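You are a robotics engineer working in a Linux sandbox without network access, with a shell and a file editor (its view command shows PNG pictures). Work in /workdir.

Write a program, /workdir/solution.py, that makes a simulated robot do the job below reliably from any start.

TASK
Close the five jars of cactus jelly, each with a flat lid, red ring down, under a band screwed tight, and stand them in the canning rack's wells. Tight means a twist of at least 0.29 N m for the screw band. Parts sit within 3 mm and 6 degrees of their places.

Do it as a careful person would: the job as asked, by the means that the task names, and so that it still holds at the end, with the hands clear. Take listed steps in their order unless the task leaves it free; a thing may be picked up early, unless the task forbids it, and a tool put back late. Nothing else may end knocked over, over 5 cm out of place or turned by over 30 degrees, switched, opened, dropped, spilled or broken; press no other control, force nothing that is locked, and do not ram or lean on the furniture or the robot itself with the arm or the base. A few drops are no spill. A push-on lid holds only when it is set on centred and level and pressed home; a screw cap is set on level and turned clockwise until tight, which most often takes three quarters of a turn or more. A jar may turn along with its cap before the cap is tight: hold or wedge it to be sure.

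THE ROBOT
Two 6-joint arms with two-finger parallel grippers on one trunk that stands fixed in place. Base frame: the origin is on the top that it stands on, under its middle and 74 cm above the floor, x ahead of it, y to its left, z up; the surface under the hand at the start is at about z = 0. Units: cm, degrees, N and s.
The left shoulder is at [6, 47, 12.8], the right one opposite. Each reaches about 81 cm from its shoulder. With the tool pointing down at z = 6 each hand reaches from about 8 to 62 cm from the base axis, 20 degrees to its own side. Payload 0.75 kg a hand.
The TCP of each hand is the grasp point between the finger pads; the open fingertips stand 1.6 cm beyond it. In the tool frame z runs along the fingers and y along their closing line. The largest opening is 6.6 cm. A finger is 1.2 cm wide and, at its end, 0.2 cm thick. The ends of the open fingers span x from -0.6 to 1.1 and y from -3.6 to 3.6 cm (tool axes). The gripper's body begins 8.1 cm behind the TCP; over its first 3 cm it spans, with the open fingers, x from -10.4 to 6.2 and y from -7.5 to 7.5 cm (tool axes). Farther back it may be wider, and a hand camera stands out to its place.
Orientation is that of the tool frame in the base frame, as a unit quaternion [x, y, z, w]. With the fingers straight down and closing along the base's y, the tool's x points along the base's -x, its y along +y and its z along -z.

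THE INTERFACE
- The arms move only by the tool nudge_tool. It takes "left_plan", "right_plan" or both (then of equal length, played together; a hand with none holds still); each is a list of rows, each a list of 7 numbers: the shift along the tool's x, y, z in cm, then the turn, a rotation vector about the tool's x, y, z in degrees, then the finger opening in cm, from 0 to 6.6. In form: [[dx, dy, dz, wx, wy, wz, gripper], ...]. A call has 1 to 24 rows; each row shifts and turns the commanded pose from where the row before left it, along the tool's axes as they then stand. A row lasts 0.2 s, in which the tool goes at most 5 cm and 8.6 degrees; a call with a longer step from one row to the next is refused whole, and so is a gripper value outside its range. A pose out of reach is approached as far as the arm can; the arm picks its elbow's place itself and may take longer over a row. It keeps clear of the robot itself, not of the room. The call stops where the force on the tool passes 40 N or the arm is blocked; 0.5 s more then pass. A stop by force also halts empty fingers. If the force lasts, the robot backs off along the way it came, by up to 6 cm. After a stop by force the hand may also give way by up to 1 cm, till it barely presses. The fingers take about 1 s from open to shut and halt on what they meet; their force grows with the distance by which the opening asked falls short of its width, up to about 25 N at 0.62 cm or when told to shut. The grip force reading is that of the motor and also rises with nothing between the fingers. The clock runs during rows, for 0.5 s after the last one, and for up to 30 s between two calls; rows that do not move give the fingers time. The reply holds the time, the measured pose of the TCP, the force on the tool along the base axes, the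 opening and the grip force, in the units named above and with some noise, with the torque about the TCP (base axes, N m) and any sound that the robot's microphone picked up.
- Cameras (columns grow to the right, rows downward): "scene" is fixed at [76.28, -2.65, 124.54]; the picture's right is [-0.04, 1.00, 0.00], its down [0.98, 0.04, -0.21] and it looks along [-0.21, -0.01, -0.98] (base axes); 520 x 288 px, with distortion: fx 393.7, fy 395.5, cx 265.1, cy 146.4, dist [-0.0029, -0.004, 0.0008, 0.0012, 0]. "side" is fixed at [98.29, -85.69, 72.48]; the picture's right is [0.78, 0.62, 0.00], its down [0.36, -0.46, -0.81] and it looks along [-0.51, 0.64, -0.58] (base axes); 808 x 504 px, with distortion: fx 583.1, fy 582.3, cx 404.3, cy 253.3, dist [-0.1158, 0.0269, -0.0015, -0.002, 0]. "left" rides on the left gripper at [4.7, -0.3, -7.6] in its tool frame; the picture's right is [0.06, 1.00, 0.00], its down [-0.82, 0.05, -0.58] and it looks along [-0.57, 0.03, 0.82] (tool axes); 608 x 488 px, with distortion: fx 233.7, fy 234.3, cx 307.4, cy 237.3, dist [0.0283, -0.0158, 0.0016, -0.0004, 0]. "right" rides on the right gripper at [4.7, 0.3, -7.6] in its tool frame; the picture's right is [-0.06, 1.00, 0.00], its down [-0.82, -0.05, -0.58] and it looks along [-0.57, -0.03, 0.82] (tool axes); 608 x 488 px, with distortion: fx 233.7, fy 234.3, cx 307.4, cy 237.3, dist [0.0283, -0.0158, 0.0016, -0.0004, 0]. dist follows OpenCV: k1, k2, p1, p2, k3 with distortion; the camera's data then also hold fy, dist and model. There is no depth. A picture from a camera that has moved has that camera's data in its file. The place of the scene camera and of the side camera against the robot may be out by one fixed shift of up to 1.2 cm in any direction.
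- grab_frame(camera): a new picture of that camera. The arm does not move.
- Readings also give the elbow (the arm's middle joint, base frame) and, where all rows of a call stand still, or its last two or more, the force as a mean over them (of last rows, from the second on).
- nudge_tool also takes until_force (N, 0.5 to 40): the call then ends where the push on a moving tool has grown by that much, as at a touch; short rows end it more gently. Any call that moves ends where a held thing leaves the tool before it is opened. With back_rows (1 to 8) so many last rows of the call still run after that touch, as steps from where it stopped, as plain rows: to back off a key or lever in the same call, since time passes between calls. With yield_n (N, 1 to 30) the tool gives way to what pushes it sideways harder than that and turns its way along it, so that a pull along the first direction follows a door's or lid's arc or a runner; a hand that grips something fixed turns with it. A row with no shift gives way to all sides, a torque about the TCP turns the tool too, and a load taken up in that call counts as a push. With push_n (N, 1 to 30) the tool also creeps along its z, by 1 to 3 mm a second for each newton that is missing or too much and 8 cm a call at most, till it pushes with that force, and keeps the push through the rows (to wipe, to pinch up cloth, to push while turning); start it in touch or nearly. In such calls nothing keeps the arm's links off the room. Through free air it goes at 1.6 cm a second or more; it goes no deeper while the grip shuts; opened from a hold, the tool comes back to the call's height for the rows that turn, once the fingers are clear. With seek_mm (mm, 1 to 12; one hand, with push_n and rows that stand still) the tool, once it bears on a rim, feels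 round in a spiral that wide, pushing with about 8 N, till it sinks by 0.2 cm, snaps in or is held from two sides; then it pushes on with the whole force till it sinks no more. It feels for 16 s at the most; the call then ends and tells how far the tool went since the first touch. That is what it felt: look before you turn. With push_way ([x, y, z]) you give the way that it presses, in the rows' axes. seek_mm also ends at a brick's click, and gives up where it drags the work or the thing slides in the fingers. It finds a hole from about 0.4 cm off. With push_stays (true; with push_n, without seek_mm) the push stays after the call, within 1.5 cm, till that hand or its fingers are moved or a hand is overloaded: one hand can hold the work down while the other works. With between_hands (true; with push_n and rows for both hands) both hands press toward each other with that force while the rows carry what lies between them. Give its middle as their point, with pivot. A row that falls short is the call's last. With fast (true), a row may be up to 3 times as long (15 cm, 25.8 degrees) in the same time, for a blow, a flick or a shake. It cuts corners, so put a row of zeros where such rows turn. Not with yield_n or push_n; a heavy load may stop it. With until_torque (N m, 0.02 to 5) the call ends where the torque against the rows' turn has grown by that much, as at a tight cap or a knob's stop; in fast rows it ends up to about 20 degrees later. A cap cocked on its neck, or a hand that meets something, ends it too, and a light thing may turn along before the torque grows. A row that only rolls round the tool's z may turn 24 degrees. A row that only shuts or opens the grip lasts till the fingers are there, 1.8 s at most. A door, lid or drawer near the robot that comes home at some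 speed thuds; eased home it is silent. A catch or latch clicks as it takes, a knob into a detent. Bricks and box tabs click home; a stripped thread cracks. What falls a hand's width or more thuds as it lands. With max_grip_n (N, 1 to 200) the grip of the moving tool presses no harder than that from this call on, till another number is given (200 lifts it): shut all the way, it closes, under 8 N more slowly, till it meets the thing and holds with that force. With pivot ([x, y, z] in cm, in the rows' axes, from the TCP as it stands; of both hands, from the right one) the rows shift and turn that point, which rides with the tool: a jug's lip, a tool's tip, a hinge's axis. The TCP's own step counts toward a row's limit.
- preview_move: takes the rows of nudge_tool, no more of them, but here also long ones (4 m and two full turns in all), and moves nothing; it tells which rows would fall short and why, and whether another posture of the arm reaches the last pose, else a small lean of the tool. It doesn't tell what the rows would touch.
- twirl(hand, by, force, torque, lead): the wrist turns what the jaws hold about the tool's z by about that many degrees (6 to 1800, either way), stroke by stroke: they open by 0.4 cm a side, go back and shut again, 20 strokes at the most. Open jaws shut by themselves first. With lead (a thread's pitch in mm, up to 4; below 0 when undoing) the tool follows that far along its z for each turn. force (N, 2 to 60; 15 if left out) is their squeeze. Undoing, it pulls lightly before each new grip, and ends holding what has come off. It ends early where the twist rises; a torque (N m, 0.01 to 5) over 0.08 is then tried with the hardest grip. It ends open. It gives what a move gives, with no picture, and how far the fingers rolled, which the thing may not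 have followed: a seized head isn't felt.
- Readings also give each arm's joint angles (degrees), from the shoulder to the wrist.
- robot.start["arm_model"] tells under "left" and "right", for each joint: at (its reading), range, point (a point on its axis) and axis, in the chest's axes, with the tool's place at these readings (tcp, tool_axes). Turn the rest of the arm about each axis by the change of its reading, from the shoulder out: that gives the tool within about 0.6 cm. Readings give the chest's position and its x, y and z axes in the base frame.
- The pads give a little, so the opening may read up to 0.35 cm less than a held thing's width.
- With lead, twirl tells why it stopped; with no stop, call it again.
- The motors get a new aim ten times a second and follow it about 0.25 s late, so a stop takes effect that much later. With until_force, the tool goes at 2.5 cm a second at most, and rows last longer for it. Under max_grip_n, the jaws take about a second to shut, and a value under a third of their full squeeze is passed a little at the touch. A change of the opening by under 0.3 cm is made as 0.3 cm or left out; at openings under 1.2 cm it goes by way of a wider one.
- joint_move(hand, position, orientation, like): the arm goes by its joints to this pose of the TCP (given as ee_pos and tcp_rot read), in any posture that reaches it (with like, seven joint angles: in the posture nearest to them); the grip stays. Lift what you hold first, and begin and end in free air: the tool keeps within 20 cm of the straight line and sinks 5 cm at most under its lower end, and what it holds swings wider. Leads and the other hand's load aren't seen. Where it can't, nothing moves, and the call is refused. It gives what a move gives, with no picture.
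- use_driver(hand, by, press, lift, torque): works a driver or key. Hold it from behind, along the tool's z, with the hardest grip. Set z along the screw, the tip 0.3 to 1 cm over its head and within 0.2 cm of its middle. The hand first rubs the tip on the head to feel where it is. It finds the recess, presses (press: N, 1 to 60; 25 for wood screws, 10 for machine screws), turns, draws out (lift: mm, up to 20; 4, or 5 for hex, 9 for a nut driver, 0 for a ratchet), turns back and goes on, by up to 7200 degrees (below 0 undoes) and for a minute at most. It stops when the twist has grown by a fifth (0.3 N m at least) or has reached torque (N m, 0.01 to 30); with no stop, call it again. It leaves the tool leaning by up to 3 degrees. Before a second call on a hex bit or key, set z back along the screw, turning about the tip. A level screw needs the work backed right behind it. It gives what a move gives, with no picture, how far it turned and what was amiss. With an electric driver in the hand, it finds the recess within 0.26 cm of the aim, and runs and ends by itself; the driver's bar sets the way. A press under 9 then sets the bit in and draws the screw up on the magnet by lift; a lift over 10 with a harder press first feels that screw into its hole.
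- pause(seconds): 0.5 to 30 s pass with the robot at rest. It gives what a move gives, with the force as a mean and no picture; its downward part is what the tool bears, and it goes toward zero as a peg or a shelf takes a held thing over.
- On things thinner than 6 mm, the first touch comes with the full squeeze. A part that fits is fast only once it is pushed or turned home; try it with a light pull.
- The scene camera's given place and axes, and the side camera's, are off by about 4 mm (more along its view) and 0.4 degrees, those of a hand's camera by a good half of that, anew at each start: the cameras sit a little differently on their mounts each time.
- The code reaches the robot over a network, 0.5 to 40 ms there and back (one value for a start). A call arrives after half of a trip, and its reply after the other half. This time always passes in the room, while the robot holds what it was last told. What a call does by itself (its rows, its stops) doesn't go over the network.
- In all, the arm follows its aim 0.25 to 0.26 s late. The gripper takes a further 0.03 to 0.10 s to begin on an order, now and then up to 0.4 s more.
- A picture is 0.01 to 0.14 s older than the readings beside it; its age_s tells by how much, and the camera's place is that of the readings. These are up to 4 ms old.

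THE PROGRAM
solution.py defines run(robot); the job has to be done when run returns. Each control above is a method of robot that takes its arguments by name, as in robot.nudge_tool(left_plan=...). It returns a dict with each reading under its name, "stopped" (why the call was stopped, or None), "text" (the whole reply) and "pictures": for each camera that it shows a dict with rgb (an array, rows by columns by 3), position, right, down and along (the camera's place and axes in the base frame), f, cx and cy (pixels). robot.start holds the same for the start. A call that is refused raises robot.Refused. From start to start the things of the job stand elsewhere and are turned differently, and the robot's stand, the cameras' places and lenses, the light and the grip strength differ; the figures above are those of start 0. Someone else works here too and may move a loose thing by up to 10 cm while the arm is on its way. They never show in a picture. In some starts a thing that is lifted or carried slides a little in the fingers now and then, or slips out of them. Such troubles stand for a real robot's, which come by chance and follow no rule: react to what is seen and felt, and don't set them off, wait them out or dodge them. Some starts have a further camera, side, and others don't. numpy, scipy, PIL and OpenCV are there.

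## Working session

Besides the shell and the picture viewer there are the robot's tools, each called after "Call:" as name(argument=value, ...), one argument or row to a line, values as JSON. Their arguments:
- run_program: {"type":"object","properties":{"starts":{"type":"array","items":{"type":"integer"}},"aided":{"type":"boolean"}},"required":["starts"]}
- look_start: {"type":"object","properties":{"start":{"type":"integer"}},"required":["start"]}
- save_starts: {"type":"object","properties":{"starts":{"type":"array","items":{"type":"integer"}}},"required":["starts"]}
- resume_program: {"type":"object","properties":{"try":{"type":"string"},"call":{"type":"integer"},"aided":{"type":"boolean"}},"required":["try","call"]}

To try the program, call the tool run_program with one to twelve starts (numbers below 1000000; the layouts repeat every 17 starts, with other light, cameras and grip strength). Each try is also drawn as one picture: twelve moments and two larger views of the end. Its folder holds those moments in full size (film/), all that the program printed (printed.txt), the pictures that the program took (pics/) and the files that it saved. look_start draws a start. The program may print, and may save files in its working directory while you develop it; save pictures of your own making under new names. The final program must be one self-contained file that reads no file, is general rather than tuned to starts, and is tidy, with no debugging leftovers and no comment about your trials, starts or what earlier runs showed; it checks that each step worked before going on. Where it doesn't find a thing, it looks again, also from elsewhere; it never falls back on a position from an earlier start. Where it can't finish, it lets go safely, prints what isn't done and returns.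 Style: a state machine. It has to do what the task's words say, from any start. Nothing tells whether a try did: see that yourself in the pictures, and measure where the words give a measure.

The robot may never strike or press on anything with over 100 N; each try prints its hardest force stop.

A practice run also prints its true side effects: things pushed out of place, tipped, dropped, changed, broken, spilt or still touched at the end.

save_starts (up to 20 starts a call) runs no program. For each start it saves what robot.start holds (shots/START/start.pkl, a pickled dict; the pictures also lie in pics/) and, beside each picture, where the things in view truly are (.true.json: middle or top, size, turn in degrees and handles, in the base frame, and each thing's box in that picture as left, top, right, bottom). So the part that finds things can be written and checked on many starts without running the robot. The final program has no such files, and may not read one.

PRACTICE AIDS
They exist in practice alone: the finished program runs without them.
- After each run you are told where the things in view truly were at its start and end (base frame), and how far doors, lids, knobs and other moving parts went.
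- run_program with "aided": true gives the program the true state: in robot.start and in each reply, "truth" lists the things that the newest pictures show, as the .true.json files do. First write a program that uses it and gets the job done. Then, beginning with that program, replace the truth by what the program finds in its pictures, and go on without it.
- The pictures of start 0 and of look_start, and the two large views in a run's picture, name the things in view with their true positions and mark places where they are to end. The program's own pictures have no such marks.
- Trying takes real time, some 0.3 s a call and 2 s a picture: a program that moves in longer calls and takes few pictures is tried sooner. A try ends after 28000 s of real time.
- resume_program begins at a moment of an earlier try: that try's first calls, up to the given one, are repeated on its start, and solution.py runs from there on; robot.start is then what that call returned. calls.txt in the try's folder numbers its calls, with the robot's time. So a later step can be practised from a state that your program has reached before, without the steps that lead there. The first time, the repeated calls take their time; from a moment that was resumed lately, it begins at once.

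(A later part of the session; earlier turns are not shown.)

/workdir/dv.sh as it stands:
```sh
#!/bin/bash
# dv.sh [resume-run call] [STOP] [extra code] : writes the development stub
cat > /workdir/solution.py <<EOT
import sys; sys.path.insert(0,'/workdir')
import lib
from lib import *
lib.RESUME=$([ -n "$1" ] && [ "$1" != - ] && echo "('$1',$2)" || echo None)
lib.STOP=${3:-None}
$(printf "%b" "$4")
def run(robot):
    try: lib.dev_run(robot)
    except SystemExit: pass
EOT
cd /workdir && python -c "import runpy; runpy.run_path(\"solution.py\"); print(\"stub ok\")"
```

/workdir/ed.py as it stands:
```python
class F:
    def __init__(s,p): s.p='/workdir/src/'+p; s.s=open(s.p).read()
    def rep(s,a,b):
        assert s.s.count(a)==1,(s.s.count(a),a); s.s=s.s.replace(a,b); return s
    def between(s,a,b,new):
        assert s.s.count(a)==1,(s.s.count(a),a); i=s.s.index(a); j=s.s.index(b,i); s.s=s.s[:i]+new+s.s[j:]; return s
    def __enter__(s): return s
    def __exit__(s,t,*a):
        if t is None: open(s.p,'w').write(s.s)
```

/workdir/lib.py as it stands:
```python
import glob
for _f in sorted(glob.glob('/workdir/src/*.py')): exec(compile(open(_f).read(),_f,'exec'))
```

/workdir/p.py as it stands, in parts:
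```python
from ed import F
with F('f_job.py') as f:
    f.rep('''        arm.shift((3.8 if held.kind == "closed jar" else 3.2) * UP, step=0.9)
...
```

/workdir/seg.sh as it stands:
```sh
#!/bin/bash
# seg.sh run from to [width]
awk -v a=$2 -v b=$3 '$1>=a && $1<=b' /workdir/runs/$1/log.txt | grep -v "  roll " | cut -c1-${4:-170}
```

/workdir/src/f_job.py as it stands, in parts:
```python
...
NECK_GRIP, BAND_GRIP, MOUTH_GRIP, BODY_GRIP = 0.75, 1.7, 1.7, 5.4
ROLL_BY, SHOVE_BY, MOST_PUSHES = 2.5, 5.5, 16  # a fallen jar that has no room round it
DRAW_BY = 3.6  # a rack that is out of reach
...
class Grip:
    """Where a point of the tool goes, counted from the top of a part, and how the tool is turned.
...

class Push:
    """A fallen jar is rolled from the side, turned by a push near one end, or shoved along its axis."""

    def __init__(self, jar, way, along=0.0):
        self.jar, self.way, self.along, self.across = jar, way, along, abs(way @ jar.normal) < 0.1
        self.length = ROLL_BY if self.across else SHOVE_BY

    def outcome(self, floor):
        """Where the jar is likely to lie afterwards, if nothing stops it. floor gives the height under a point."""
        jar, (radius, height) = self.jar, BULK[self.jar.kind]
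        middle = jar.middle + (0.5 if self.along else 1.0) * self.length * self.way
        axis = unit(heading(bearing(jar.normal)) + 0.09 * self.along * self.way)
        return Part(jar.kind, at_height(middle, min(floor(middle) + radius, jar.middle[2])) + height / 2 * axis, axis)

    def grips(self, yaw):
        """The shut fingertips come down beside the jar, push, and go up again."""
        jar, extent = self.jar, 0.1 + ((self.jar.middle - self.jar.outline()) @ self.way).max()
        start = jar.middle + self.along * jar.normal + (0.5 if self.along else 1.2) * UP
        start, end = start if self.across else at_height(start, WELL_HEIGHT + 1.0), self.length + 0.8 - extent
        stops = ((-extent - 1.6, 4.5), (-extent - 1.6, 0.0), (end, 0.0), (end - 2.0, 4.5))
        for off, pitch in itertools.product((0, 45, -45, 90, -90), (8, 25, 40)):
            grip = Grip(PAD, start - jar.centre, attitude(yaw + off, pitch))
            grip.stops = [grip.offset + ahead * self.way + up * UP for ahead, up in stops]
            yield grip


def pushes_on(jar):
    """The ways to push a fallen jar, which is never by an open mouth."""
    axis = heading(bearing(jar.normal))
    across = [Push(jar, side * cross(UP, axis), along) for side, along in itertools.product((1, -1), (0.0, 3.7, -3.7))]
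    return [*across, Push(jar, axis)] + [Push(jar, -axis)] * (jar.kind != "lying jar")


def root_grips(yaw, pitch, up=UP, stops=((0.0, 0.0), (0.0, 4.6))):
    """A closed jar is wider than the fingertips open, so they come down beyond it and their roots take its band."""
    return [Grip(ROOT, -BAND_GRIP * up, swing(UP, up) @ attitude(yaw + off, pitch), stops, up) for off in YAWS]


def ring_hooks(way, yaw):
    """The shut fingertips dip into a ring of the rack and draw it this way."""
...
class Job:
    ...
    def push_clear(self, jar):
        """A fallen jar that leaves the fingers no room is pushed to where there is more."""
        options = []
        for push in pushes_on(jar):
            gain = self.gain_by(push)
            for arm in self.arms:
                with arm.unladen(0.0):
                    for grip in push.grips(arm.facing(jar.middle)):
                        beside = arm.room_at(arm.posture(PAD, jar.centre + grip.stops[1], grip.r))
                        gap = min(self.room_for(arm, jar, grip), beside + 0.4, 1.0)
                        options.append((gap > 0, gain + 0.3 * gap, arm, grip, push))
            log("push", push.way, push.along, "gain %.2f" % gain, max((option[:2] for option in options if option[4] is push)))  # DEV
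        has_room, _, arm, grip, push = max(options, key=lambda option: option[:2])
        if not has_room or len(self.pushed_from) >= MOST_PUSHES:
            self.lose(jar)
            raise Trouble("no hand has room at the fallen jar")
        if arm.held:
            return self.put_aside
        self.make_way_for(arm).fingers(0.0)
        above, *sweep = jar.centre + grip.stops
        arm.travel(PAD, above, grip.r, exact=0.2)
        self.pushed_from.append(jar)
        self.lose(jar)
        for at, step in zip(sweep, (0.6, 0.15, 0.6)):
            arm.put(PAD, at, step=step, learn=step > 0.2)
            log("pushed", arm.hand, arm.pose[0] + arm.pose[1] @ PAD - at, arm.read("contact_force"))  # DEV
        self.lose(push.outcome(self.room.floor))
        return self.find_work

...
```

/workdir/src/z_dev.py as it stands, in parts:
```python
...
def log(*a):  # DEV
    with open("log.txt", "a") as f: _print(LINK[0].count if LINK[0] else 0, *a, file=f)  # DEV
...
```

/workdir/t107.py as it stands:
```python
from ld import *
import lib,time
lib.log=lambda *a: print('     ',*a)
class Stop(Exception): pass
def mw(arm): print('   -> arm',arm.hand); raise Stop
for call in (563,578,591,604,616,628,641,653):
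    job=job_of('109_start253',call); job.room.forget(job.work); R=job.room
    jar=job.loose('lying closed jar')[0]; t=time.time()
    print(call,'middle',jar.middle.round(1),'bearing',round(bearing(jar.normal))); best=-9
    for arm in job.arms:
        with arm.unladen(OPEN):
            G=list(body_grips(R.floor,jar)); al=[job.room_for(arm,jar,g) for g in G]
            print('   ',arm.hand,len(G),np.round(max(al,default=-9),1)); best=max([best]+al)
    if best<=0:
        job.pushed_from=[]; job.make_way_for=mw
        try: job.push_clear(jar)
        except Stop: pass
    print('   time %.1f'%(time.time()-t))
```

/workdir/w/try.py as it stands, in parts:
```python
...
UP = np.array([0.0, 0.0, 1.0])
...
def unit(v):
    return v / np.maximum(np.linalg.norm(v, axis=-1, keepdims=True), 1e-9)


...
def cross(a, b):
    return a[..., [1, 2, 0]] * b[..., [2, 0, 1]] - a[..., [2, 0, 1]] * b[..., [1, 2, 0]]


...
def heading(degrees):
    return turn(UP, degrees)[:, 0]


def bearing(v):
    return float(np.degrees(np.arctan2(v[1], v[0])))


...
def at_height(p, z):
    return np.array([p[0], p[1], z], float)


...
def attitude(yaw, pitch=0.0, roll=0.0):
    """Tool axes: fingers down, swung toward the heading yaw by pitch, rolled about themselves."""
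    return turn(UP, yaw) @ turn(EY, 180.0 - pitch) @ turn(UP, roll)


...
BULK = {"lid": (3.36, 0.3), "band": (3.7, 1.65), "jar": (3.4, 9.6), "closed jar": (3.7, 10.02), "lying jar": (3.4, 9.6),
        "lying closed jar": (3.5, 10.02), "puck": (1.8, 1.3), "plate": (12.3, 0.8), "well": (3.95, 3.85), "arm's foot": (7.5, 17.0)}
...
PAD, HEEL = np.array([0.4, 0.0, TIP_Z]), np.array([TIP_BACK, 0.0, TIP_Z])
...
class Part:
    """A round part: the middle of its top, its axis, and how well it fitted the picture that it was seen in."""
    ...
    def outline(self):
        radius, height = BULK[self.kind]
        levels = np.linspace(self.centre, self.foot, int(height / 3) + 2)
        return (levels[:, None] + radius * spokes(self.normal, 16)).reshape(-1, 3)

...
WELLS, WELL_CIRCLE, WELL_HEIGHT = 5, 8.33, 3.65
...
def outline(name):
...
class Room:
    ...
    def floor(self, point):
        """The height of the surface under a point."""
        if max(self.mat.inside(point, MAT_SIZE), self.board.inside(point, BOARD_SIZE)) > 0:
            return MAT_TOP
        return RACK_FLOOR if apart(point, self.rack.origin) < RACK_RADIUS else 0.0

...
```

```bash
cd /workdir && ls -d runs/09[5-9]* runs/10[0-7]*; for r in runs/10[0-7]*; do echo "=== $r"; grep -n "take_by_body\|swivel\|slanted\|gripped\|lifted\| w [0-9]\| at \|lift \|Trouble\|pinch\|grip " $r/log.txt | cut -c1-175 | head -24; done | head -150
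```

```text
runs/095_start221
runs/095_start222
runs/095_start223
runs/095_start225
runs/095_start226
runs/095_start227
runs/095_start228
runs/095_start230
runs/095_start231
runs/095_start232
runs/095_start235
runs/095_start236
runs/096_start236
runs/097_start226
runs/098_start236
runs/099_start226
runs/100_start226
runs/101_start236
runs/102_start231
runs/103_start231
runs/104_start231
runs/105_start231
runs/106_start231
runs/107_start231
=== runs/100_start226
24:189 grip [ 2.5  -1.66  0.  ] 1.0591848567235218
25:196 at [ 0.06  0.07 -0.  ] [ 2.6 -5.8  1.8] [  56.92   31.68   78.88   -3.43   70.13 -154.11]
26:198 at [-0.01  0.06 -0.05] [-1.2  0.8 -1.1] [  56.91   33.7    80.4    -3.31   66.83 -154.43]
27:199 at [-0.81  0.02 -0.28] [-13.3  15.    2.3] [  56.58   37.51   73.95   -2.7    70.64 -155.07]
28:200 at [ 0.45 -0.14  0.31] [-2.1  0.  -4.3] [  55.71   36.89   72.87   -3.31   70.12 -155.6 ]
29:202 w 6.4 6.7 [ 0.03  0.33 -0.41]
30:203 w 6.4 6.0 [ 0.01  0.11 -0.4 ]
31:204 w 6.4 5.7 [-0.17 -0.09 -0.26]
32:207 hold jar q 0.29 0.44 moved [ 0.46 -0.36 -0.2 ] 7.1 w 6.33 31.5 ahead/up [0.15 3.06] True
33:207 hold jar q 0.35 0.41 moved [ 0.59 -0.16 -1.23] 17.3 w 6.33 31.5 ahead/up [0.15 2.03] True
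36:214 hold jar q 0.23 0.72 moved [0.12 0.   1.44] 3.5 w 6.33 31.9 ahead/up [-1.52  4.36] True
37:214 hold jar q 0.37 0.57 moved [ 0.93 -0.45 -0.61] 12.8 w 6.33 31.9 ahead/up [-0.6   2.32] True
45:235 at [ 0.19 -0.1   0.27] [13.2 -7.8 -2.7]
46:238 hold lid q 0.40 0.83 moved [-0.03  0.01  0.06] 0.8 w 6.05 8.3 ahead/up [-2.19  1.05] True
47:238 hold lid q 0.40 0.83 moved [-0.03  0.01  0.07] 0.7 w 6.05 8.3 ahead/up [-2.19  1.05] True
48:238 hold lid q 0.30 0.62 moved [ 0.2  -0.33  0.87] 14.3 w 6.05 8.3 ahead/up [-1.82  1.86] True
51:241 hold lid q 0.35 0.83 moved [-0.02  0.   -0.01] 0.2 w 6.05 7.1 ahead/up [-2.19  1.08] True
52:241 hold lid q 0.35 0.83 moved [ 0.   -0.   -0.02] 0.1 w 6.05 7.1 ahead/up [-2.16  1.07] True
53:241 hold lid q 0.30 0.65 moved [ 0.62 -0.02  0.71] 15.0 w 6.05 7.1 ahead/up [-1.61  1.81] True
=== runs/101_start236
7:198 at [ 0.06 -0.16 -0.2 ] [-0.9 -0.5  2.8]
8:201 hold jar q 0.65 0.44 moved [ 0.25 -0.17  0.03] 0.3 w 6.26 27.8 ahead/up [-1.75  1.97] True
12:205 hold jar q 0.52 0.45 moved [-0.    0.17 -0.05] 0.2 w 6.26 27.9 ahead/up [-1.66  1.86] True
=== runs/102_start231
23:1033 == take_by_body t 1700 real 1696
24:1033 grip [-4.   -5.    0.17] -8.481305296987795 1.5013096288643082
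28:1051 gripped lying closed jar [38.03 -1.06  3.5 ] lean 90.0 q 0.44 1.00 | true [39.9, 1.0, 3.5] d [0.96 2.33 0.  ] tilt 89
31:1057 slanted closed jar [44.54  9.78 13.28] lean 39.4 q 0.00 0.00 | true [46.3, 9.4, 14.8] d [-2.26  0.56 -2.16] tilt 39
32:1060 swivel [-0.27  0.37 -1.07] [ 5.6 -6.8 -8.6] 6.19 7.2
33:1061 swivel closed jar [38.79 11.57 11.02] lean 0.0 q 0.00 0.00 | true [44.8, 10.0, 11.0] d [-6.01  1.57 -0.81] tilt 43
34:1062 swivel [-0.25  0.34 -1.1 ] [ 5.6 -9.  -8.2] 6.19 6.7
35:1063 swivel closed jar [38.79 11.57 11.02] lean 0.0 q 0.00 0.00 | true [43.5, 10.4, 10.7] d [-4.71  1.17 -0.51] tilt 43
36:1064 swivel [-0.17  0.4  -1.09] [ 5.5 -8.6 -8.2] 6.19 7.3
37:1065 swivel closed jar [38.79 11.57 11.02] lean 0.0 q 0.00 0.00 | true [42.2, 10.8, 10.2] d [-3.41  0.77 -0.01] tilt 43
41:1074 Trouble: the jar in work is not seen
50:1082 == take_by_body t 1783 real 1813
52:1082 grip [12.97  9.96  1.13] -7.950701769545783 0.5389875188805959
56:1104 gripped lying closed jar [32.06 13.62  3.5 ] lean 90.0 q 0.52 1.00 | true [28.9, 14.3, 3.6] d [-2.05 -0.49 -0.1 ] tilt 89
59:1109 slanted closed jar [42.45  9.76 12.24] lean 26.0 q 0.00 0.00 | true [43.7, 10.2, 12.3] d [-1.6  -0.33 -0.81] tilt 44
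60:1112 swivel [ 0.23 -0.05  0.24] [ 6.5 -6.9 -2.9] 6.26 7.7
61:1113 swivel closed jar [38.79 11.57 11.02] lean 0.0 q 0.00 0.00 | true [42.7, 10.4, 10.0] d [-3.91  1.17  0.19] tilt 38
62:1114 swivel [ 0.32 -0.11  0.69] [ 5.8 -6.2  0.6] 6.26 7.6
63:1115 swivel closed jar [38.79 11.57 11.02] lean 0.0 q 0.00 0.00 | true [41.6, 10.7, 10.3] d [-2.81  0.87 -0.11] tilt 31
64:1116 swivel [ 0.26 -0.07  0.23] [ 1.6 -0.8  4.4] 6.15 5.1
65:1117 swivel closed jar [38.79 11.57 11.02] lean 0.0 q 0.00 0.00 | true [39.7, 11.3, 10.6] d [-0.91  0.27 -0.41] tilt 19
69:1126 Trouble: the jar in work is not seen
=== runs/103_start231
23:1033 == take_by_body t 1700 real 71
27:1045 down 1.3 tip above axis 1.89 miss [0.05 0.07 0.59] F [ 4.3 -4.7  6.5] w 6.59 0.0
28:1046 shut tip above axis 1.89 miss [0.13 0.02 0.59] F [ 4.8 -5.   8.1] w 5.98 23.3
33:1057 down 1.0 tip above axis 1.05 miss [ 0.05 -0.15  0.05] F [ 6.3 -8.9 11.6] w 6.59 0.0
34:1058 shut tip above axis 1.03 miss [ 0.04 -0.14  0.03] F [ 6.3 -8.9 10.7] w 6.57 23.1
35:1059 lifted tip above axis 1.71 miss [-0.01 -0.2  -0.89] F [-13.2  14.6  -5.8] w 6.57 23.2
37:1061 waited tip above axis 1.73 miss [-0.03 -0.16 -0.87] F [-11.   13.2  -5.6] w 6.57 22.6
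41:1074 push 1.0 tip above axis 1.97 miss [0.17 0.12 0.97] F [  8.  -10.5   5.6] w 6.59 0.1
42:1075 push 0.6 tip above axis 1.91 miss [0.23 0.11 1.31] F [  7.5 -10.3   9. ] w 6.59 0.1
43:1076 push 0.2 tip above axis 1.91 miss [0.23 0.14 1.71] F [ 6.2 -7.8 10.6] w 6.59 0.1
44:1077 push -0.2 tip above axis 1.82 miss [0.28 0.12 2.02] F [ 2.8 -3.3 11.2] w 6.59 0.1
45:1078 push -0.6 tip above axis 1.41 miss [0.45 0.28 2.01] F [ 1.  -2.4  5. ] w 6.59 0.0
46:1079 push -1.0 tip above axis 1.15 miss [0.51 0.28 2.15] F [-0.4 -0.3  8.2] w 6.59 0.2
47:1080 push -1.4 tip above axis 1.11 miss [0.52 0.35 2.51] F [ 4.3 -5.6 13.7] w 6.59 0.5
48:1081 push -1.8 tip above axis 1.13 miss [0.49 0.4  2.93] F [ 3.  -4.1 15.7] w 6.61 0.5
49:1082 push -2.2 tip above axis 1.10 miss [0.51 0.48 3.3 ] F [ 1.6 -2.  18.7] w 6.61 0.4
50:1083 push -2.6 tip above axis 1.09 miss [0.56 0.53 3.69] F [ 1.  -1.7 21.5] w 6.61 0.1
51:1084 push -3.0 tip above axis 1.07 miss [0.57 0.61 4.07] F [-1.2  1.5 22.1] w 6.61 0.1
52:1085 push -3.4 tip above axis 1.06 miss [0.59 0.68 4.46] F [-2.4  0.6 25.5] w 6.61 0.3
53:1086 push -3.8 tip above axis 1.05 miss [0.62 0.77 4.85] F [-4.5  6.1 27. ] w 6.61 0.1
54:1087 push -4.2 tip above axis 1.03 miss [0.65 0.86 5.23] F [-3.4  1.2 30.7] w 6.61 0.0
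56:1089 shut tip above axis 1.03 miss [0.67 0.91 1.03] F [-12.6  15.6  26.8] w 6.59 23.5
=== runs/104_start231
23:1033 == take_by_body t 1701 real 77
25:1036 grip [-8.  0.  0.] 2.6056469010284253
28:1045 gripped lying closed jar [38.74 -1.11  3.5 ] lean 90.0 q 0.57 1.00 | true [42.1, 3.4, 3.5] d [-0.56 -0.1   0.  ] tilt 88
30:1046 Trouble: stopped in row 5 (left hand): the held thing left the tool
38:1052 == take_by_body t 1727 real 101
40:1055 grip [-8.  0.  0.] 2.2476682285614014
43:1059 gripped lying closed jar [39.1  -1.38  3.5 ] lean 90.0 q 0.55 1.00 | true [42.6, 3.0, 3.5] d [-0.71  0.03  0.  ] tilt 89
45:1060 Trouble: stopped in row 5 (left hand): the held thing left the tool
53:1066 == take_by_body t 1752 real 127
55:1069 grip [-8. -0. -0.] 1.7351900862262806
58:1078 gripped lying closed jar [39.77 -1.73  3.5 ] lean 90.0 q 0.52 1.00 | true [43.2, 2.7, 3.5] d [-0.63 -0.02  0.  ] tilt 88
59:1080 lifted closed jar [39.82 -1.64  6.4 ] lean 90.0 q 0.00 0.00 | true [40.9, -0.6, 8.3] d [-0.64 -0.34 -1.9 ] tilt 49
60:1080 w 6.43
64:1083 Trouble: stopped in row 22 (left hand): the held thing left the tool
73:1092 == take_by_body t 1803 real 190
77:1096 grip [ 24.87 -13.78  -3.05] 1.0714578434824993
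80:1102 gripped lying closed jar [57.42  7.33  4.5 ] lean 90.0 q 0.48 0.86 | true [53.4, 9.8, 4.5] d [-0.31  0.44  0.  ] tilt 89
82:1103 Trouble: stopped in row 5 (left hand): the held thing left the tool
90:1109 == take_by_body t 1828 real 219
94:1114 grip [ 24.87 -13.78  -3.05] 1.250826050018082
97:1120 gripped lying closed jar [56.88  6.26  4.5 ] lean 90.0 q 0.42 1.00 | true [53.0, 9.1, 4.4] d [-0.51 -0.01  0.1 ] tilt 91
98:1122 lifted closed jar [56.88  6.48  6.47] lean 90.2 q 0.00 0.00 | true [56.8, 7.1, 6.7] d [-0.62 -0.17 -0.22] tilt 85
99:1122 w 6.51
103:1124 Trouble: stopped in row 8 (left hand): the held thing left the tool
=== runs/105_start231
23:1033 == take_by_body t 1700 real 69
26:1046 behind miss [-0.03  0.13  1.23] F [ -3.68 -14.69  19.1 ] w 6.59 jar moved [0. 0. 0.] head -122.6 spin [ 0.06 -1.52  0.41]
27:1048   ! stop 1048 ['left_ee_pos: [46.62, 9.28, 3.17]', 'left_contact_force: [1.3, -1.2, 0.4]', 'left_gripper_width: 6.59', 'left_elbow: [27.58, 33.11, 29.51]', "left joint
28:1048 T stopped in row 1 (left hand): the force on the tool passed its limit at 44 N (the readings are from after the stop)
32:1068 behind miss [-0.07  0.02  1.18] F [ -2.81 -13.29  22.1 ] w 6.59 jar moved [0. 0. 0.] head -122.6 spin [ 0.09 -0.23  0.46]
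33:1071 s 0.0 miss [-1.85  0.85  1.29] F [-8.56  4.22 27.6 ] w 6.59 jar moved [0. 0. 0.] head -122.6 spin [2.48 0.49 1.51]
34:1074 s 0.9 miss [-2.73  0.91  1.25] F [-15.14 -11.52  29.6 ] w 6.59 jar moved [0. 0. 0.] head -121.9 spin [1.49 0.82 1.83]
35:1077 s 1.8 miss [-3.67  0.96  1.22] F [-16.1   0.9  32. ] w 6.59 jar moved [0.08 0.06 0.  ] head -121.9 spin [1.02 0.19 3.28]
36:1080 s 2.8 miss [-3.64  1.09  1.25] F [-16.2   -2.32  29.3 ] w 6.57 jar moved [0.94 0.4  0.  ] head -118.9 spin [ 1.35 -0.28  3.87]
37:1083 s 3.7 miss [-3.78  1.11  1.3 ] F [-13.96  12.15  28.8 ] w 6.55 jar moved [1.57 0.71 0.  ] head -117.8 spin [ 2.29 -0.28  3.92]
38:1086 s 4.6 miss [-2.88  0.67  0.16] F [-12.91   9.72  21.7 ] w 6.57 jar moved [2.73 1.5  0.  ] head -113.0 spin [-0.13 -0.1   3.14]
39:1089 s 5.5 miss [-3.39  0.66  0.21] F [-15.15   6.26  21.6 ] w 6.59 jar moved [2.73 1.5  0.  ] head -113.0 spin [0.22 0.17 3.56]
40:1091 light miss [-2.2   0.52  0.22] F [-11.54   5.93  20.  ] w 6.24 jar moved [3.65 1.39 0.  ] head -114.2 spin [ 0.63 -0.79  2.81]
41:1093 hard miss [-2.16  0.49  0.22] F [-12.09  -0.73  17.  ] w 6.19 jar moved [3.7  1.31 0.  ] head -113.0 spin [ 0.57 -0.75  2.7 ]
42:1097 open miss [-2.1   0.62  0.26] F [-11.46   0.66  18.2 ] w 6.51 jar moved [3.65 1.39 0.  ] head -114.2 spin [ 1.12 -0.59  2.62]
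43:1099 back miss [ 5.27 -0.21  0.3 ] F [ 8.37 14.53  9.4 ] w 6.47 jar moved [ 4.02 -0.04  0.  ] head -113.0 spin [ 1.46 -3.4  -2.12]
47:1123 behind miss [-0.02  0.13  0.25] F [-1.33 -4.33  9.4 ] w 6.57 jar moved [0. 0. 0.] head -113.0 spin [ 0.54 -0.38  0.54]
48:1126 s 0.0 miss [-1.4   0.73  0.28] F [-8.89  0.48 11.8 ] w 6.59 jar moved [0. 0. 0.] head -113.0 spin [1.37 0.36 1.53]
49:1131 s 1.3 miss [-0.29  0.32  0.22] F [-4.17 13.59  8.2 ] w 6.47 jar moved [0.81 0.15 0.  ] head -107.2 spin [0.7 0.3 0.3]
50:1137 s 2.5 miss [-0.37  0.25  0.2 ] F [-7.29  2.3  13.  ] w 6.53 jar moved [1.19 0.76 0.  ] head -104.3 spin [0.12 0.19 1.18]
51:1142 s 3.8 miss [-0.7   0.54  0.24] F [-12.41  -6.05  15.5 ] w 6.59 jar moved [1.34 1.16 0.  ] head -103.4 spin [1.01 0.48 1.6 ]
52:1145 s 5.1 miss [-1.26  0.79  0.23] F [-11.58   3.77  17.5 ] w 6.59 jar moved [1.26 1.34 0.  ] head -103.1 spin [0.71 0.18 1.16]
53:1148 s 6.3 miss [-1.79  1.16  0.2 ] F [-10.28   9.4   15.4 ] w 6.53 jar moved [1.23 1.65 0.  ] head -103.1 spin [0.65 0.21 2.24]
54:1151 s 7.6 miss [-2.53  1.43  0.2 ] F [-16.51   1.32  18.2 ] w 6.53 jar moved [1.24 1.88 0.  ] head -104.7 spin [0.31 0.32 2.79]
=== runs/106_start231
31:1061 at [-0.04 -0.07  0.17] [ 0.8 -2.9  4. ]
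43:1093 at [ 0.11 -0.11  0.11] [ 1.5 -1.4  3.8]
57:1134 at [0.17 0.01 0.07] [1.1 0.  2.9]
58:1137 hold jar q 0.40 0.41 moved [ 0.57 -0.33 -0.02] 2.7 w 6.17 23.9 ahead/up [-1.37  1.5 ] True
59:1137 hold jar q 0.40 0.41 moved [ 0.57 -0.33 -0.02] 2.7 w 6.17 23.9 ahead/up [-1.37  1.5 ] True
62:1149 hold jar q 0.53 0.41 moved [ 0.15  0.36 -0.13] 3.5 w 6.15 23.8 ahead/up [-1.66  1.37] True
70:1167 at [ 0.07  0.01 -0.01] [11.5  0.  -3.2]
71:1170 hold lid q 0.57 0.85 moved [0.12 0.12 0.08] 0.6 w 6.26 7.5 ahead/up [-1.26  1.36] True
74:1178 hold lid q 0.49 0.85 moved [ 0.06  0.06 -0.02] 0.2 w 6.26 7.3 ahead/up [-1.22  1.38] True
84:1206 hold band q 0.83 0.56 moved [-0.12 -0.06  0.01] 1.6 w 0.84 24.2 ahead/up [0.36 0.02] True
87:1211 hold band q 0.76 0.56 moved [ 0.17  0.1  -0.08] 1.0 w 0.84 24.3 ahead/up [0.48 0.44] True
92:1219 hold band q 0.85 0.56 moved [-0.08 -0.    0.06] 0.1 w 0.84 24.1 ahead/up [0.42 0.53] True
100:1238   roll -162  8 e [ 0.1  -0.1   0.27] F [-3.4  2.7 10.3] T [-0.02  0.13  0.03] w 6.30 
101:1239   roll -162 18 e [ 0.11 -0.08  0.26] F [-1.9  2.  15.9] T [0.03 0.2  0.  ] w 6.30 
102:1240   roll -132 18 e [ 0.02 -0.01  0.25] F [-1.  -0.5 19. ] T [-0.25  0.08 -0.13] w 6.30 
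103:1241   roll -102 18 e [0.01 0.06 0.21] F [-2.5  1.7 16.6] T [-0.14  0.07 -0.11] w 6.30 
104:1242   roll  -72 18 e [0.07 0.1  0.18] F [-2.5  3.8 17.3] T [-0.23  0.06 -0.13] w 6.30 
105:1243   roll  -42 18 e [0.08 0.07 0.13] F [-2.4  2.8 16.4] T [-0.14  0.07 -0.1 ] w 6.30 
106:1244   roll  -12 18 e [ 0.12 -0.01  0.09] F [-1.7  2.  14.9] T [-0.14 -0.2  -0.09] w 6.30 
107:1245   roll   18 18 e [ 0.15 -0.06  0.02] F [ 5.1 -5.9 18.7] T [ 0.15  0.05 -0.11] w 6.30 
108:1246   roll   48 18 e [ 0.11 -0.08 -0.02] F [ 4.1 -3.7 19. ] T [ 0.04  0.05 -0.16] w 6.30 
109:1247   roll   78 18 e [ 0.03 -0.07 -0.04] F [ 5.3 -7.3 19.7] T [ 0.34 -0.   -0.08] w 6.30 
110:1248   roll  108 18 e [-0.01 -0.1  -0.09] F [ 6.  -6.5 19.4] T [ 0.07  0.11 -0.08] w 6.30 
111:1249   roll  138 18 e [-0.12 -0.15 -0.12] F [ 3.8 -6.  19.2] T [ 0.26  0.14 -0.04] w 6.30 
=== runs/107_start231
23:1033 == take_by_body t 1700 real 92
26:1046 shut miss [0.22 0.07 0.18] F [ 2.89  5.57 10.3 ] w 6.55 jar moved [0.06 0.28 0.  ] tilt 88
34:1070 shut miss [0.22 0.14 0.18] F [3.23 4.84 9.5 ] w 6.55 jar moved [0.06 0.28 0.  ] tilt 88
35:1072 raised miss [ 0.89 -0.18 -0.29] F [ 8.44 15.39 -2.7 ] w 6.51 jar moved [-0.28  0.06  0.4 ] tilt 82
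```

```bash
cd /workdir && ls old; grep -n "def take_by_body" -A32 runs/104_start231/solution.py | head -5; cat x1.py | head -60; ./seg.sh 104_start231 1033 1060 200
```

```text
c_arm_057.py
exp.py
f_job_057.py
src_062
src_071
src_074
src_080
src_082
src_086
src_091
src_093
src_095
src_109
src_pre088
src_v0
import lib
from lib import *
log=lib.log
def true_jar(job,jar):
    job.link.call("grab_frame",camera="scene")
    j=nearest_true(job.link,"jelly jar",jar.middle); b=nearest_true(job.link,"screw band",jar.centre)
    c=np.array(j["centre"]); n=np.array(b["centre"])-c
    return c,j["tilt"],bearing(n)
def take_by_body(job,arm,jar):
    job.make_way_for(arm).open()
    for bank,pitch,top in ((0,0,3.3),(-8,0,3.3),(8,0,3.3),(0,10,3.3),(0,-10,3.3),(16,0,3.3),(0,20,2.8),(0,0,2.4)):
        def att(): 
            t=turn(jar.normal,bank); return t@attitude(bearing(jar.normal),pitch),t@UP
        r,up=att()
        try:
            arm.travel(PAD,jar.centre-top*jar.normal+6*up,r,exact=0.12)
            jar=job.examine_lying(arm.look(),jar,1.0); r,up=att(); F=turn(UP,bearing(jar.normal))
            c0,t0,h0=true_jar(job,jar)
            at=jar.centre-top*jar.normal+1.05*up
            def st(tag,at):
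                c,t,h=true_jar(job,jar)
                log(tag,"miss",(arm.pose[0]+arm.pose[1]@PAD-at)@F,"F",arm.read("contact_force")@F,"w",arm.width,"jar moved",(c-c0)@F,"tilt",t)
            log("--- bank",bank,"pitch",pitch,"top",top)
            arm.put(PAD,at+1.6*up,r,step=0.6,exact=0.06)
            for press in (0.2,0.3,0.6,0.9):
                arm.put(PAD,at-press*up,step=0.25,learn=False)
                w=arm.fingers(5.0); st("shut",at)
                if w>6.42: break
                arm.open()
            here=at; edge=jar.foot+0.6*jar.normal-3.39*UP; side=cross(UP,jar.normal)
            arc=[edge+turn(side,-a)@(at-edge) for a in (0,12,25,38,50)]
            for k,p in enumerate(arc[1:]):
                arm.put(PAD,p,step=0.3,learn=False)
                if k in (0,3): st("raised",p)
            for p in arc[-2::-1]: arm.put(PAD,p+0.15*UP,step=0.4,learn=False)
            st("back",at)
        except Trouble as t:
            log("T",t)
        arm.open(); arm.withdraw()
        jar=job.examine_lying(arm.view(jar.middle - 3 * heading(arm.facing(jar.middle)), 22, 3),jar,3.0)
    raise SystemExit
Job.take_by_body=take_by_body
1033 lying lying closed jar [38.82 -0.83  3.5 ] lean 90.0 q 0.47 1.00 | true [42.0, 3.4, 3.5] d [-0.41  0.19  0.  ] tilt 88
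1033 == take_by_body t 1701 real 77
1036 lying lying closed jar [38.74 -1.11  3.5 ] lean 90.0 q 0.57 1.00 | true [42.0, 3.4, 3.5] d [-0.46 -0.1   0.  ] tilt 88
1036 grip [-8.  0.  0.] 2.6056469010284253
1043 down [-0.02 -0.16 -0.11] [-0.9  0.6  6.6]
1044 shut [-0.03 -0.15 -0.08] [0.4 0.3 7.3] 6.55
1045 gripped lying closed jar [38.74 -1.11  3.5 ] lean 90.0 q 0.57 1.00 | true [42.1, 3.4, 3.5] d [-0.56 -0.1   0.  ] tilt 88
1046   ! stop 1046 ['left_ee_pos: [41.49, 2.87, 7.83]', 'left_contact_force: [1.6, -3.0, 0.9]', 'left_gripper_width: 5.04', 'left_elbow: [20.99, 28.0, 31.5]', "left joints allow a turn about the tool'
1046 Trouble: stopped in row 5 (left hand): the held thing left the tool
1046 == regroup t 1717 real 91
1048 == next_step t 1720 real 94
1048 == find_work t 1720 real 94
1050 look left [41.42  2.99  4.  ] None
1050 found lying closed jar [39.2 -1.   3.5] lean 90.0 q 0.54 1.00 | true [42.3, 3.2, 3.5] d [-0.34  0.24  0.  ] tilt 88
1050 == stand_up t 1724 real 98
1052 lying lying closed jar [39.12 -0.91  3.5 ] lean 90.0 q 0.53 1.00 | true [42.3, 3.2, 3.5] d [-0.4   0.31  0.  ] tilt 88
1052 == take_by_body t 1727 real 101
1055 lying lying closed jar [39.1  -1.38  3.5 ] lean 90.0 q 0.55 1.00 | true [42.3, 3.2, 3.5] d [-0.41 -0.17  0.  ] tilt 88
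1055 grip [-8.  0.  0.] 2.2476682285614014
1057 down [-0.21  0.04 -0.16] [-0.3 -1.4  6.7]
1058 shut [-0.21  0.05 -0.13] [ 1.3 -4.2 10. ] 6.53
1059 gripped lying closed jar [39.1  -1.38  3.5 ] lean 90.0 q 0.55 1.00 | true [42.6, 3.0, 3.5] d [-0.71  0.03  0.  ] tilt 89
1060   ! stop 1060 ['left_ee_pos: [42.04, 2.49, 8.07]', 'left_contact_force: [1.9, -1.8, 0.7]', 'left_gripper_width: 5.02', 'left_elbow: [21.3, 27.8, 31.01]', "left joints allow a turn about the tool'
1060 Trouble: stopped in row 5 (left hand): the held thing left the tool
1060 == regroup t 1739 real 112
```

```bash
cd /workdir && python - <<'E'
from ed import F
with F('f_job.py') as f:
    f.between("class Push:","def root_grips(",'''class Push:
    """A fallen jar is rolled from the side, turned by a push near one end, or shoved along its axis.

    It climbs a step only if the fingertips rise along with its surface."""

    def __init__(self, jar, way, along=0.0, step=0.0):
        self.jar, self.way, self.along, self.step, self.across = jar, way, along, step, abs(way @ jar.normal) < 0.1
        self.length = CLIMB_BY if step else ROLL_BY if self.across else SHOVE_BY

    def outcome(self, floor):
        """Where the jar is likely to lie afterwards, if nothing stops it. floor gives the height under a point."""
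        jar, (radius, height) = self.jar, BULK[self.jar.kind]
        middle = jar.middle + (0.5 if self.along else 1.0) * self.length * self.way
        axis = unit(heading(bearing(jar.normal)) + 0.09 * self.along * self.way)
        return Part(jar.kind, at_height(middle, min(floor(middle) + radius, jar.middle[2] + self.step)) + height / 2 * axis, axis)

    def grips(self, yaw):
        """The shut fingertips come down beside the jar, push, and go up again."""
        jar, extent = self.jar, 0.1 + ((self.jar.middle - self.jar.outline()) @ self.way).max()
        start = jar.middle + self.along * jar.normal + (0.5 if self.along or self.step else 1.2) * UP
        start, end = start if self.across else at_height(start, WELL_HEIGHT + 1.0), self.length + 0.8 + self.step - extent
        rise = self.step and self.step + 1.8
        stops = ((-extent - 1.6, 4.5), (-extent - 1.6, -0.2 * rise), (end, rise), (end - 2.0, 4.5 + rise))
        for off, pitch in itertools.product((0, 45, -45, 90, -90), (8, 25, 40)):
            grip = Grip(PAD, start - jar.centre, attitude(yaw + off, pitch))
            grip.stops = [grip.offset + ahead * self.way + up * UP for ahead, up in stops]
            yield grip


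def pushes_on(floor, jar):
    """The ways to push a fallen jar, which is never by an open mouth."""
    axis = heading(bearing(jar.normal))
    sides = [cross(UP, axis), cross(axis, UP)]
    across = [Push(jar, side, along) for side, along in itertools.product(sides, (0.0, 3.7, -3.7))]
    climbs = [Push(jar, side, step=step) for side in sides if (step := floor(jar.middle + CLIMB_BY * side) - floor(jar.middle)) > 0]
    return [*across, *climbs, Push(jar, axis)] + [Push(jar, -axis)] * (jar.kind != "lying jar")


''')
    f.rep("ROLL_BY, SHOVE_BY, MOST_PUSHES = 2.5, 5.5, 16","ROLL_BY, CLIMB_BY, SHOVE_BY, MOST_PUSHES = 2.5, 6.5, 5.5, 16")
    f.rep("for push in pushes_on(jar):","for push in pushes_on(self.room.floor, jar):")
    f.rep('log("push", push.way, push.along, ','log("push", push.way, push.along, push.step, ')
E
python t107.py | grep -v "0.0 gain"
```

```text
563 middle [33.   3.5  3.5] bearing -102
    left 33 0.3
    right 33 -inf
   time 1.0
578 middle [33.3  7.9  3.5] bearing -79
    left 18 -1.7
    right 18 -inf
   -> arm left
   time 6.7
591 middle [33.3  7.6  3.5] bearing -42
    left 16 -2.4
    right 16 -2.5
      push [ 0.68  0.74 -0.  ] 0.0 1.0 gain 0.71 (True, 0.8190869410996485)
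   -> arm left
   time 8.4
604 middle [34.8  8.9  3.5] bearing -31
    left 12 -2.1
    right 12 -2.5
      push [ 0.52  0.85 -0.  ] 0.0 1.0 gain 0.76 (True, 1.0607563057935425)
   -> arm left
   time 7.4
616 middle [33.3  5.4  3.5] bearing -29
    left 34 -2.2
    right 34 -2.4
      push [ 0.49  0.87 -0.  ] 0.0 1.0 gain 0.21 (True, 0.49922732685758525)
   -> arm right
   time 9.6
628 middle [33.   5.1  3.5] bearing -51
    left 30 -2.3
    right 30 -2.4
   -> arm left
   time 8.1
641 middle [34.1  6.3  3.5] bearing -48
    left 18 -2.1
    right 18 -2.3
      push [ 0.74  0.67 -0.  ] 0.0 1.0 gain 0.63 (True, 0.7794557325629407)
   -> arm right
   time 8.0
653 middle [36.2  8.3  3.5] bearing -45
    left 14 0.3
    right 14 -inf
   time 0.4
```

```bash
cd /workdir && ./dv.sh 109_start253 591 "lambda job,name: len(job.stowed)>=2 or job.troubles>5"
```

```text
stub ok
```

Call:
resume_program(
  try="109_start253",
  call=591,
  aided=true,
)

```text
start 253: the program ran to its end; ended at 1154 s after 128 calls; force stops 0; side effects: cj jar0 is still touched; cj band2 is still touched; picture: runs/110_start253/film.png
truly, at the start (base frame, cm): canning rack middle [47.9, -4.5, 1.9], turned 91.0 degrees; jelly jar middle [31.8, -34.9, 5.8], turned 115.0 degrees; flat lid middle [60.5, 16.0, 2.4], turned 92.0 degrees; jelly jar middle [47.0, -23.3, 5.8], turned -22.0 degrees; flat lid middle [60.1, 26.4, 2.4], turned 92.0 degrees; jelly jar middle [56.6, -48.6, 5.8], turned -134.0 degrees; flat lid middle [59.6, 36.8, 2.4], turned 92.0 degrees; jelly jar middle [44.9, -58.4, 3.4], turned -177.0 degrees; flat lid middle [59.2, 47.2, 2.4], turned 92.0 degrees; jelly jar middle [33.1, -58.5, 3.4], turned 1.0 degrees; flat lid middle [49.3, 20.7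, 2.4], turned 92.0 degrees; screw band middle [38.5, 15.0, 1.8], turned 92.0 degrees; screw band middle [38.1, 25.4, 1.8], turned 92.0 degrees; screw band middle [37.8, 38.3, 1.8], turned 86.0 degrees; screw band middle [30.8, 51.1, 1.4], turned -2.0 degrees; screw band middle [41.9, 49.5, 1.8], turned 66.0 degrees
truly, at the end (base frame, cm): canning rack middle [48.0, -4.7, 1.9], turned 92.0 degrees; jelly jar middle [38.4, 8.4, 13.6], turned 50.0 degrees; flat lid middle [38.6, 8.3, 18.4], turned -9.0 degrees; jelly jar middle [54.7, 0.4, 5.6], turned -97.0 degrees; flat lid middle [59.5, 27.6, 2.4], turned 89.0 degrees; jelly jar middle [56.6, -48.6, 5.8], turned -134.0 degrees; flat lid middle [59.7, 38.0, 2.4], turned 89.0 degrees; jelly jar middle [44.9, -58.4, 3.4], turned -177.0 degrees; flat lid middle [59.9, 48.4, 2.4], turned 89.0 degrees; jelly jar middle [33.1, -58.5, 3.4], turned 1.0 degrees; flat lid middle [54.7, 0.4, 10.4], turned -12.0 degrees; screw band middle [49.2, 41.1, 1.8], turned 119.0 degrees; screw band middle [54.7, 0.4, 10.0], turned -108.0 degrees; screw band middle [38.5, 8.3, 18.0], turned -125.0 degrees; screw band middle [31.5, 52.6, 1.4], turned 16.0 degrees; screw band middle [42.9, 51.8, 1.8], turned 63.0 degrees
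658 Trouble: the closed jar has stayed in the fingers
679 Trouble: the closed jar has stayed in the fingers
699 Trouble: the closed jar has stayed in the fingers
719 Trouble: the closed jar has stayed in the fingers
```

```bash
cd /workdir; ./seg.sh 110_start253 0 682 190
```

```text
591 == push_clear t 975 real 1160
591 push [ 0.68  0.74 -0.  ] 0.0 0.0 gain -2.56 (True, np.float64(-2.2566718897831644))
591 push [ 0.68  0.74 -0.  ] 3.7 0.0 gain -3.59 (True, -3.286277067797512)
591 push [ 0.68  0.74 -0.  ] -3.7 0.0 gain -2.39 (False, np.float64(-3.05791291111966))
591 push [-0.68 -0.74  0.  ] 0.0 0.0 gain -4.61 (True, -4.306732396545175)
591 push [-0.68 -0.74  0.  ] 3.7 0.0 gain -4.21 (True, -3.9134296942113185)
591 push [-0.68 -0.74  0.  ] -3.7 0.0 gain -4.06 (True, -3.759850125870134)
591 push [ 0.68  0.74 -0.  ] 0.0 1.0 gain 0.71 (True, 0.8190869410996485)
591 push [ 0.74 -0.68  0.  ] 0.0 0.0 gain -3.25 (True, np.float64(-3.053349772842941))
591 push [-0.74  0.68 -0.  ] 0.0 0.0 gain -4.51 (True, -4.206052459821342)
595 pushed left [-0.05 -0.16  0.15] [-0.2 -1.3  5.7]
598 pushed left [ 0.37 -0.39  0.38] [-1.9  0.1 -1.9]
599 pushed left [ 0.29 -0.34 -0.02] [ 0.3 -0.1 -3.5]
599 == find_work t 1011 real 1208
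602 look left [37.65 12.36  4.  ] None
602 found lying closed jar [42.49 10.8   4.5 ] lean 90.0 q 0.63 0.94 | true [38.5, 14.0, 4.4] d [-0.17 -0.05  0.1 ] tilt 90
602 == stand_up t 1017 real 1214
605 lying lying closed jar [42.36 10.91  4.5 ] lean 90.0 q 0.56 1.00 | true [38.5, 14.0, 4.4] d [-0.3   0.06  0.1 ] tilt 90
605 == take_by_body t 1021 real 1217
605 grip [0. 8. 0.] -7.14111415209929 1.6439081645375833
607 lying lying closed jar [42.39 10.92  4.5 ] lean 90.0 q 0.46 1.00 | true [38.5, 14.0, 4.4] d [-0.29  0.04  0.1 ] tilt 90
614 lift [0.   0.   0.16] [-3.7  3.5  8.8]
620 at [-0.03  0.01 -0.04] [-0.1  1.2 -3.3]
621      lying closed jar [42.39 10.92  4.5 ] lean 90.0 q 0.46 1.00 | true [38.5, 14.0, 4.4] d [-0.29  0.04  0.1 ] tilt 90
626 at [-0.09  0.01  0.02] [-1.6  0.9  2.2]
627      lying closed jar [42.39 10.92  4.5 ] lean 90.0 q 0.46 1.00 | true [38.5, 14.0, 4.4] d [-0.29  0.04  0.1 ] tilt 90
628 at [ 0.11 -0.07 -0.11] [-7.4  6.3  0.1]
629      lying closed jar [42.39 10.92  4.5 ] lean 90.0 q 0.46 1.00 | true [38.5, 14.0, 4.4] d [-0.29  0.04  0.1 ] tilt 90
631 at [ 0.28 -0.05  0.45] [-1.4  1.5  0.5]
632      lying closed jar [42.39 10.92  4.5 ] lean 90.0 q 0.46 1.00 | true [38.5, 14.0, 4.4] d [-0.29  0.04  0.1 ] tilt 90
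634 gripped lying closed jar [42.39 10.92  4.5 ] lean 90.0 q 0.46 1.00 | true [38.5, 14.0, 4.4] d [-0.29  0.04  0.1 ] tilt 90
634 w 6.33
636 lifted closed jar [42.   11.21  6.81] lean 91.4 q 0.00 0.00 | true [41.6, 11.7, 6.5] d [-0.26  0.    0.33] tilt 91
637 hold closed jar q 0.35 0.61 moved [ 0.28 -0.08 -0.05] 3.7 w 6.33 32.6 ahead/up [5.15 2.41] True
637 hold closed jar q 0.35 0.61 moved [ 0.28 -0.08 -0.05] 3.7 w 6.33 32.6 ahead/up [5.15 2.41] True
637 == bring_jar t 1051 real 1244
637 route 6.2 False 4 0.81
642 slanted closed jar [37.72 10.47 13.83] lean 21.4 q 0.00 0.00 | true [38.1, 10.7, 12.8] d [-0.45  0.06  0.26] tilt 19
642 w 6.31 lean 21.4466588510781
645 swivel [-0.13 -0.08 -0.15] [ 6.5 -6.7 -6.7] 6.36 7.9
646 swivel closed jar [36.85 14.12 11.02] lean 0.0 q 0.00 0.00 | true [37.7, 11.8, 10.2] d [-0.85  2.32 -0.01] tilt 9
647 swivel [-0.14 -0.3   0.09] [ 6.5 -6.2 -3.9] 6.38 8.3
648 swivel closed jar [36.85 14.12 11.02] lean 0.0 q 0.00 0.00 | true [37.5, 12.4, 10.2] d [-0.65  1.72 -0.01] tilt 5
649 swivel [-0.12 -0.47  0.33] [ 1.7 -3.2  3.9] 6.39 9.5
650 swivel closed jar [36.85 14.12 11.02] lean 0.0 q 0.00 0.00 | true [37.3, 13.1, 10.2] d [-0.45  1.02 -0.01] tilt 1
652 let go closed jar [36.85 14.12 11.02] lean 0.0 q 0.00 0.00 | true [37.3, 12.8, 10.2] d [-0.45  1.32 -0.01] tilt 3
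654 off it closed jar [36.85 14.12 11.02] lean 0.0 q 0.00 0.00 | true [38.0, 10.1, 10.3] d [-1.15  4.02 -0.11] tilt 15
656 upright closed jar [36.85 14.12 11.02] lean 0.0 q 0.00 0.00 | true [38.1, 9.5, 16.7] d [-1.25  4.62 -6.51] tilt 15
658 Trouble: the closed jar has stayed in the fingers
658 == regroup t 1083 real 1294
660 == bring_jar t 1086 real 1299
660 route 0.0 False 4 3.44
663 slanted closed jar [37.75 10.38 14.01] lean 21.1 q 0.00 0.00 | true [38.2, 10.4, 12.0] d [-0.51  0.27  1.24] tilt 14
663 w 6.53 lean 21.12809922840577
666 swivel [-0.08 -0.65  0.44] [ 6.  -7.3  2.5] 6.6 8.8
667 swivel closed jar [36.85 14.12 11.02] lean 0.0 q 0.00 0.00 | true [37.9, 10.4, 9.8] d [-1.05  3.72  0.39] tilt 14
668 swivel [-0.1  -0.59  0.76] [ 4.5 -7.2 -0.4] 6.6 8.8
669 swivel closed jar [36.85 14.12 11.02] lean 0.0 q 0.00 0.00 | true [37.6, 11.3, 10.0] d [-0.75  2.82  0.19] tilt 8
670 swivel [ 0.   -0.89  1.11] [ 1.7 -5.1  8.4] 6.6 9.4
671 swivel closed jar [36.85 14.12 11.02] lean 0.0 q 0.00 0.00 | true [37.6, 11.8, 10.1] d [-0.75  2.32  0.09] tilt 5
673 let go closed jar [36.85 14.12 11.02] lean 0.0 q 0.00 0.00 | true [37.6, 11.8, 10.1] d [-0.75  2.32  0.09] tilt 5
675 off it closed jar [36.85 14.12 11.02] lean 0.0 q 0.00 0.00 | true [38.3, 8.9, 11.5] d [-1.45  5.22 -1.31] tilt 7
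677 upright closed jar [36.85 14.12 11.02] lean 0.0 q 0.00 0.00 | true [38.6, 8.3, 17.9] d [-1.75  5.82 -7.71] tilt 7
679 Trouble: the closed jar has stayed in the fingers
679 == regroup t 1109 real 1335
680 == bring_jar t 1110 real 1336
680 route 0.0 False 4 3.44
```

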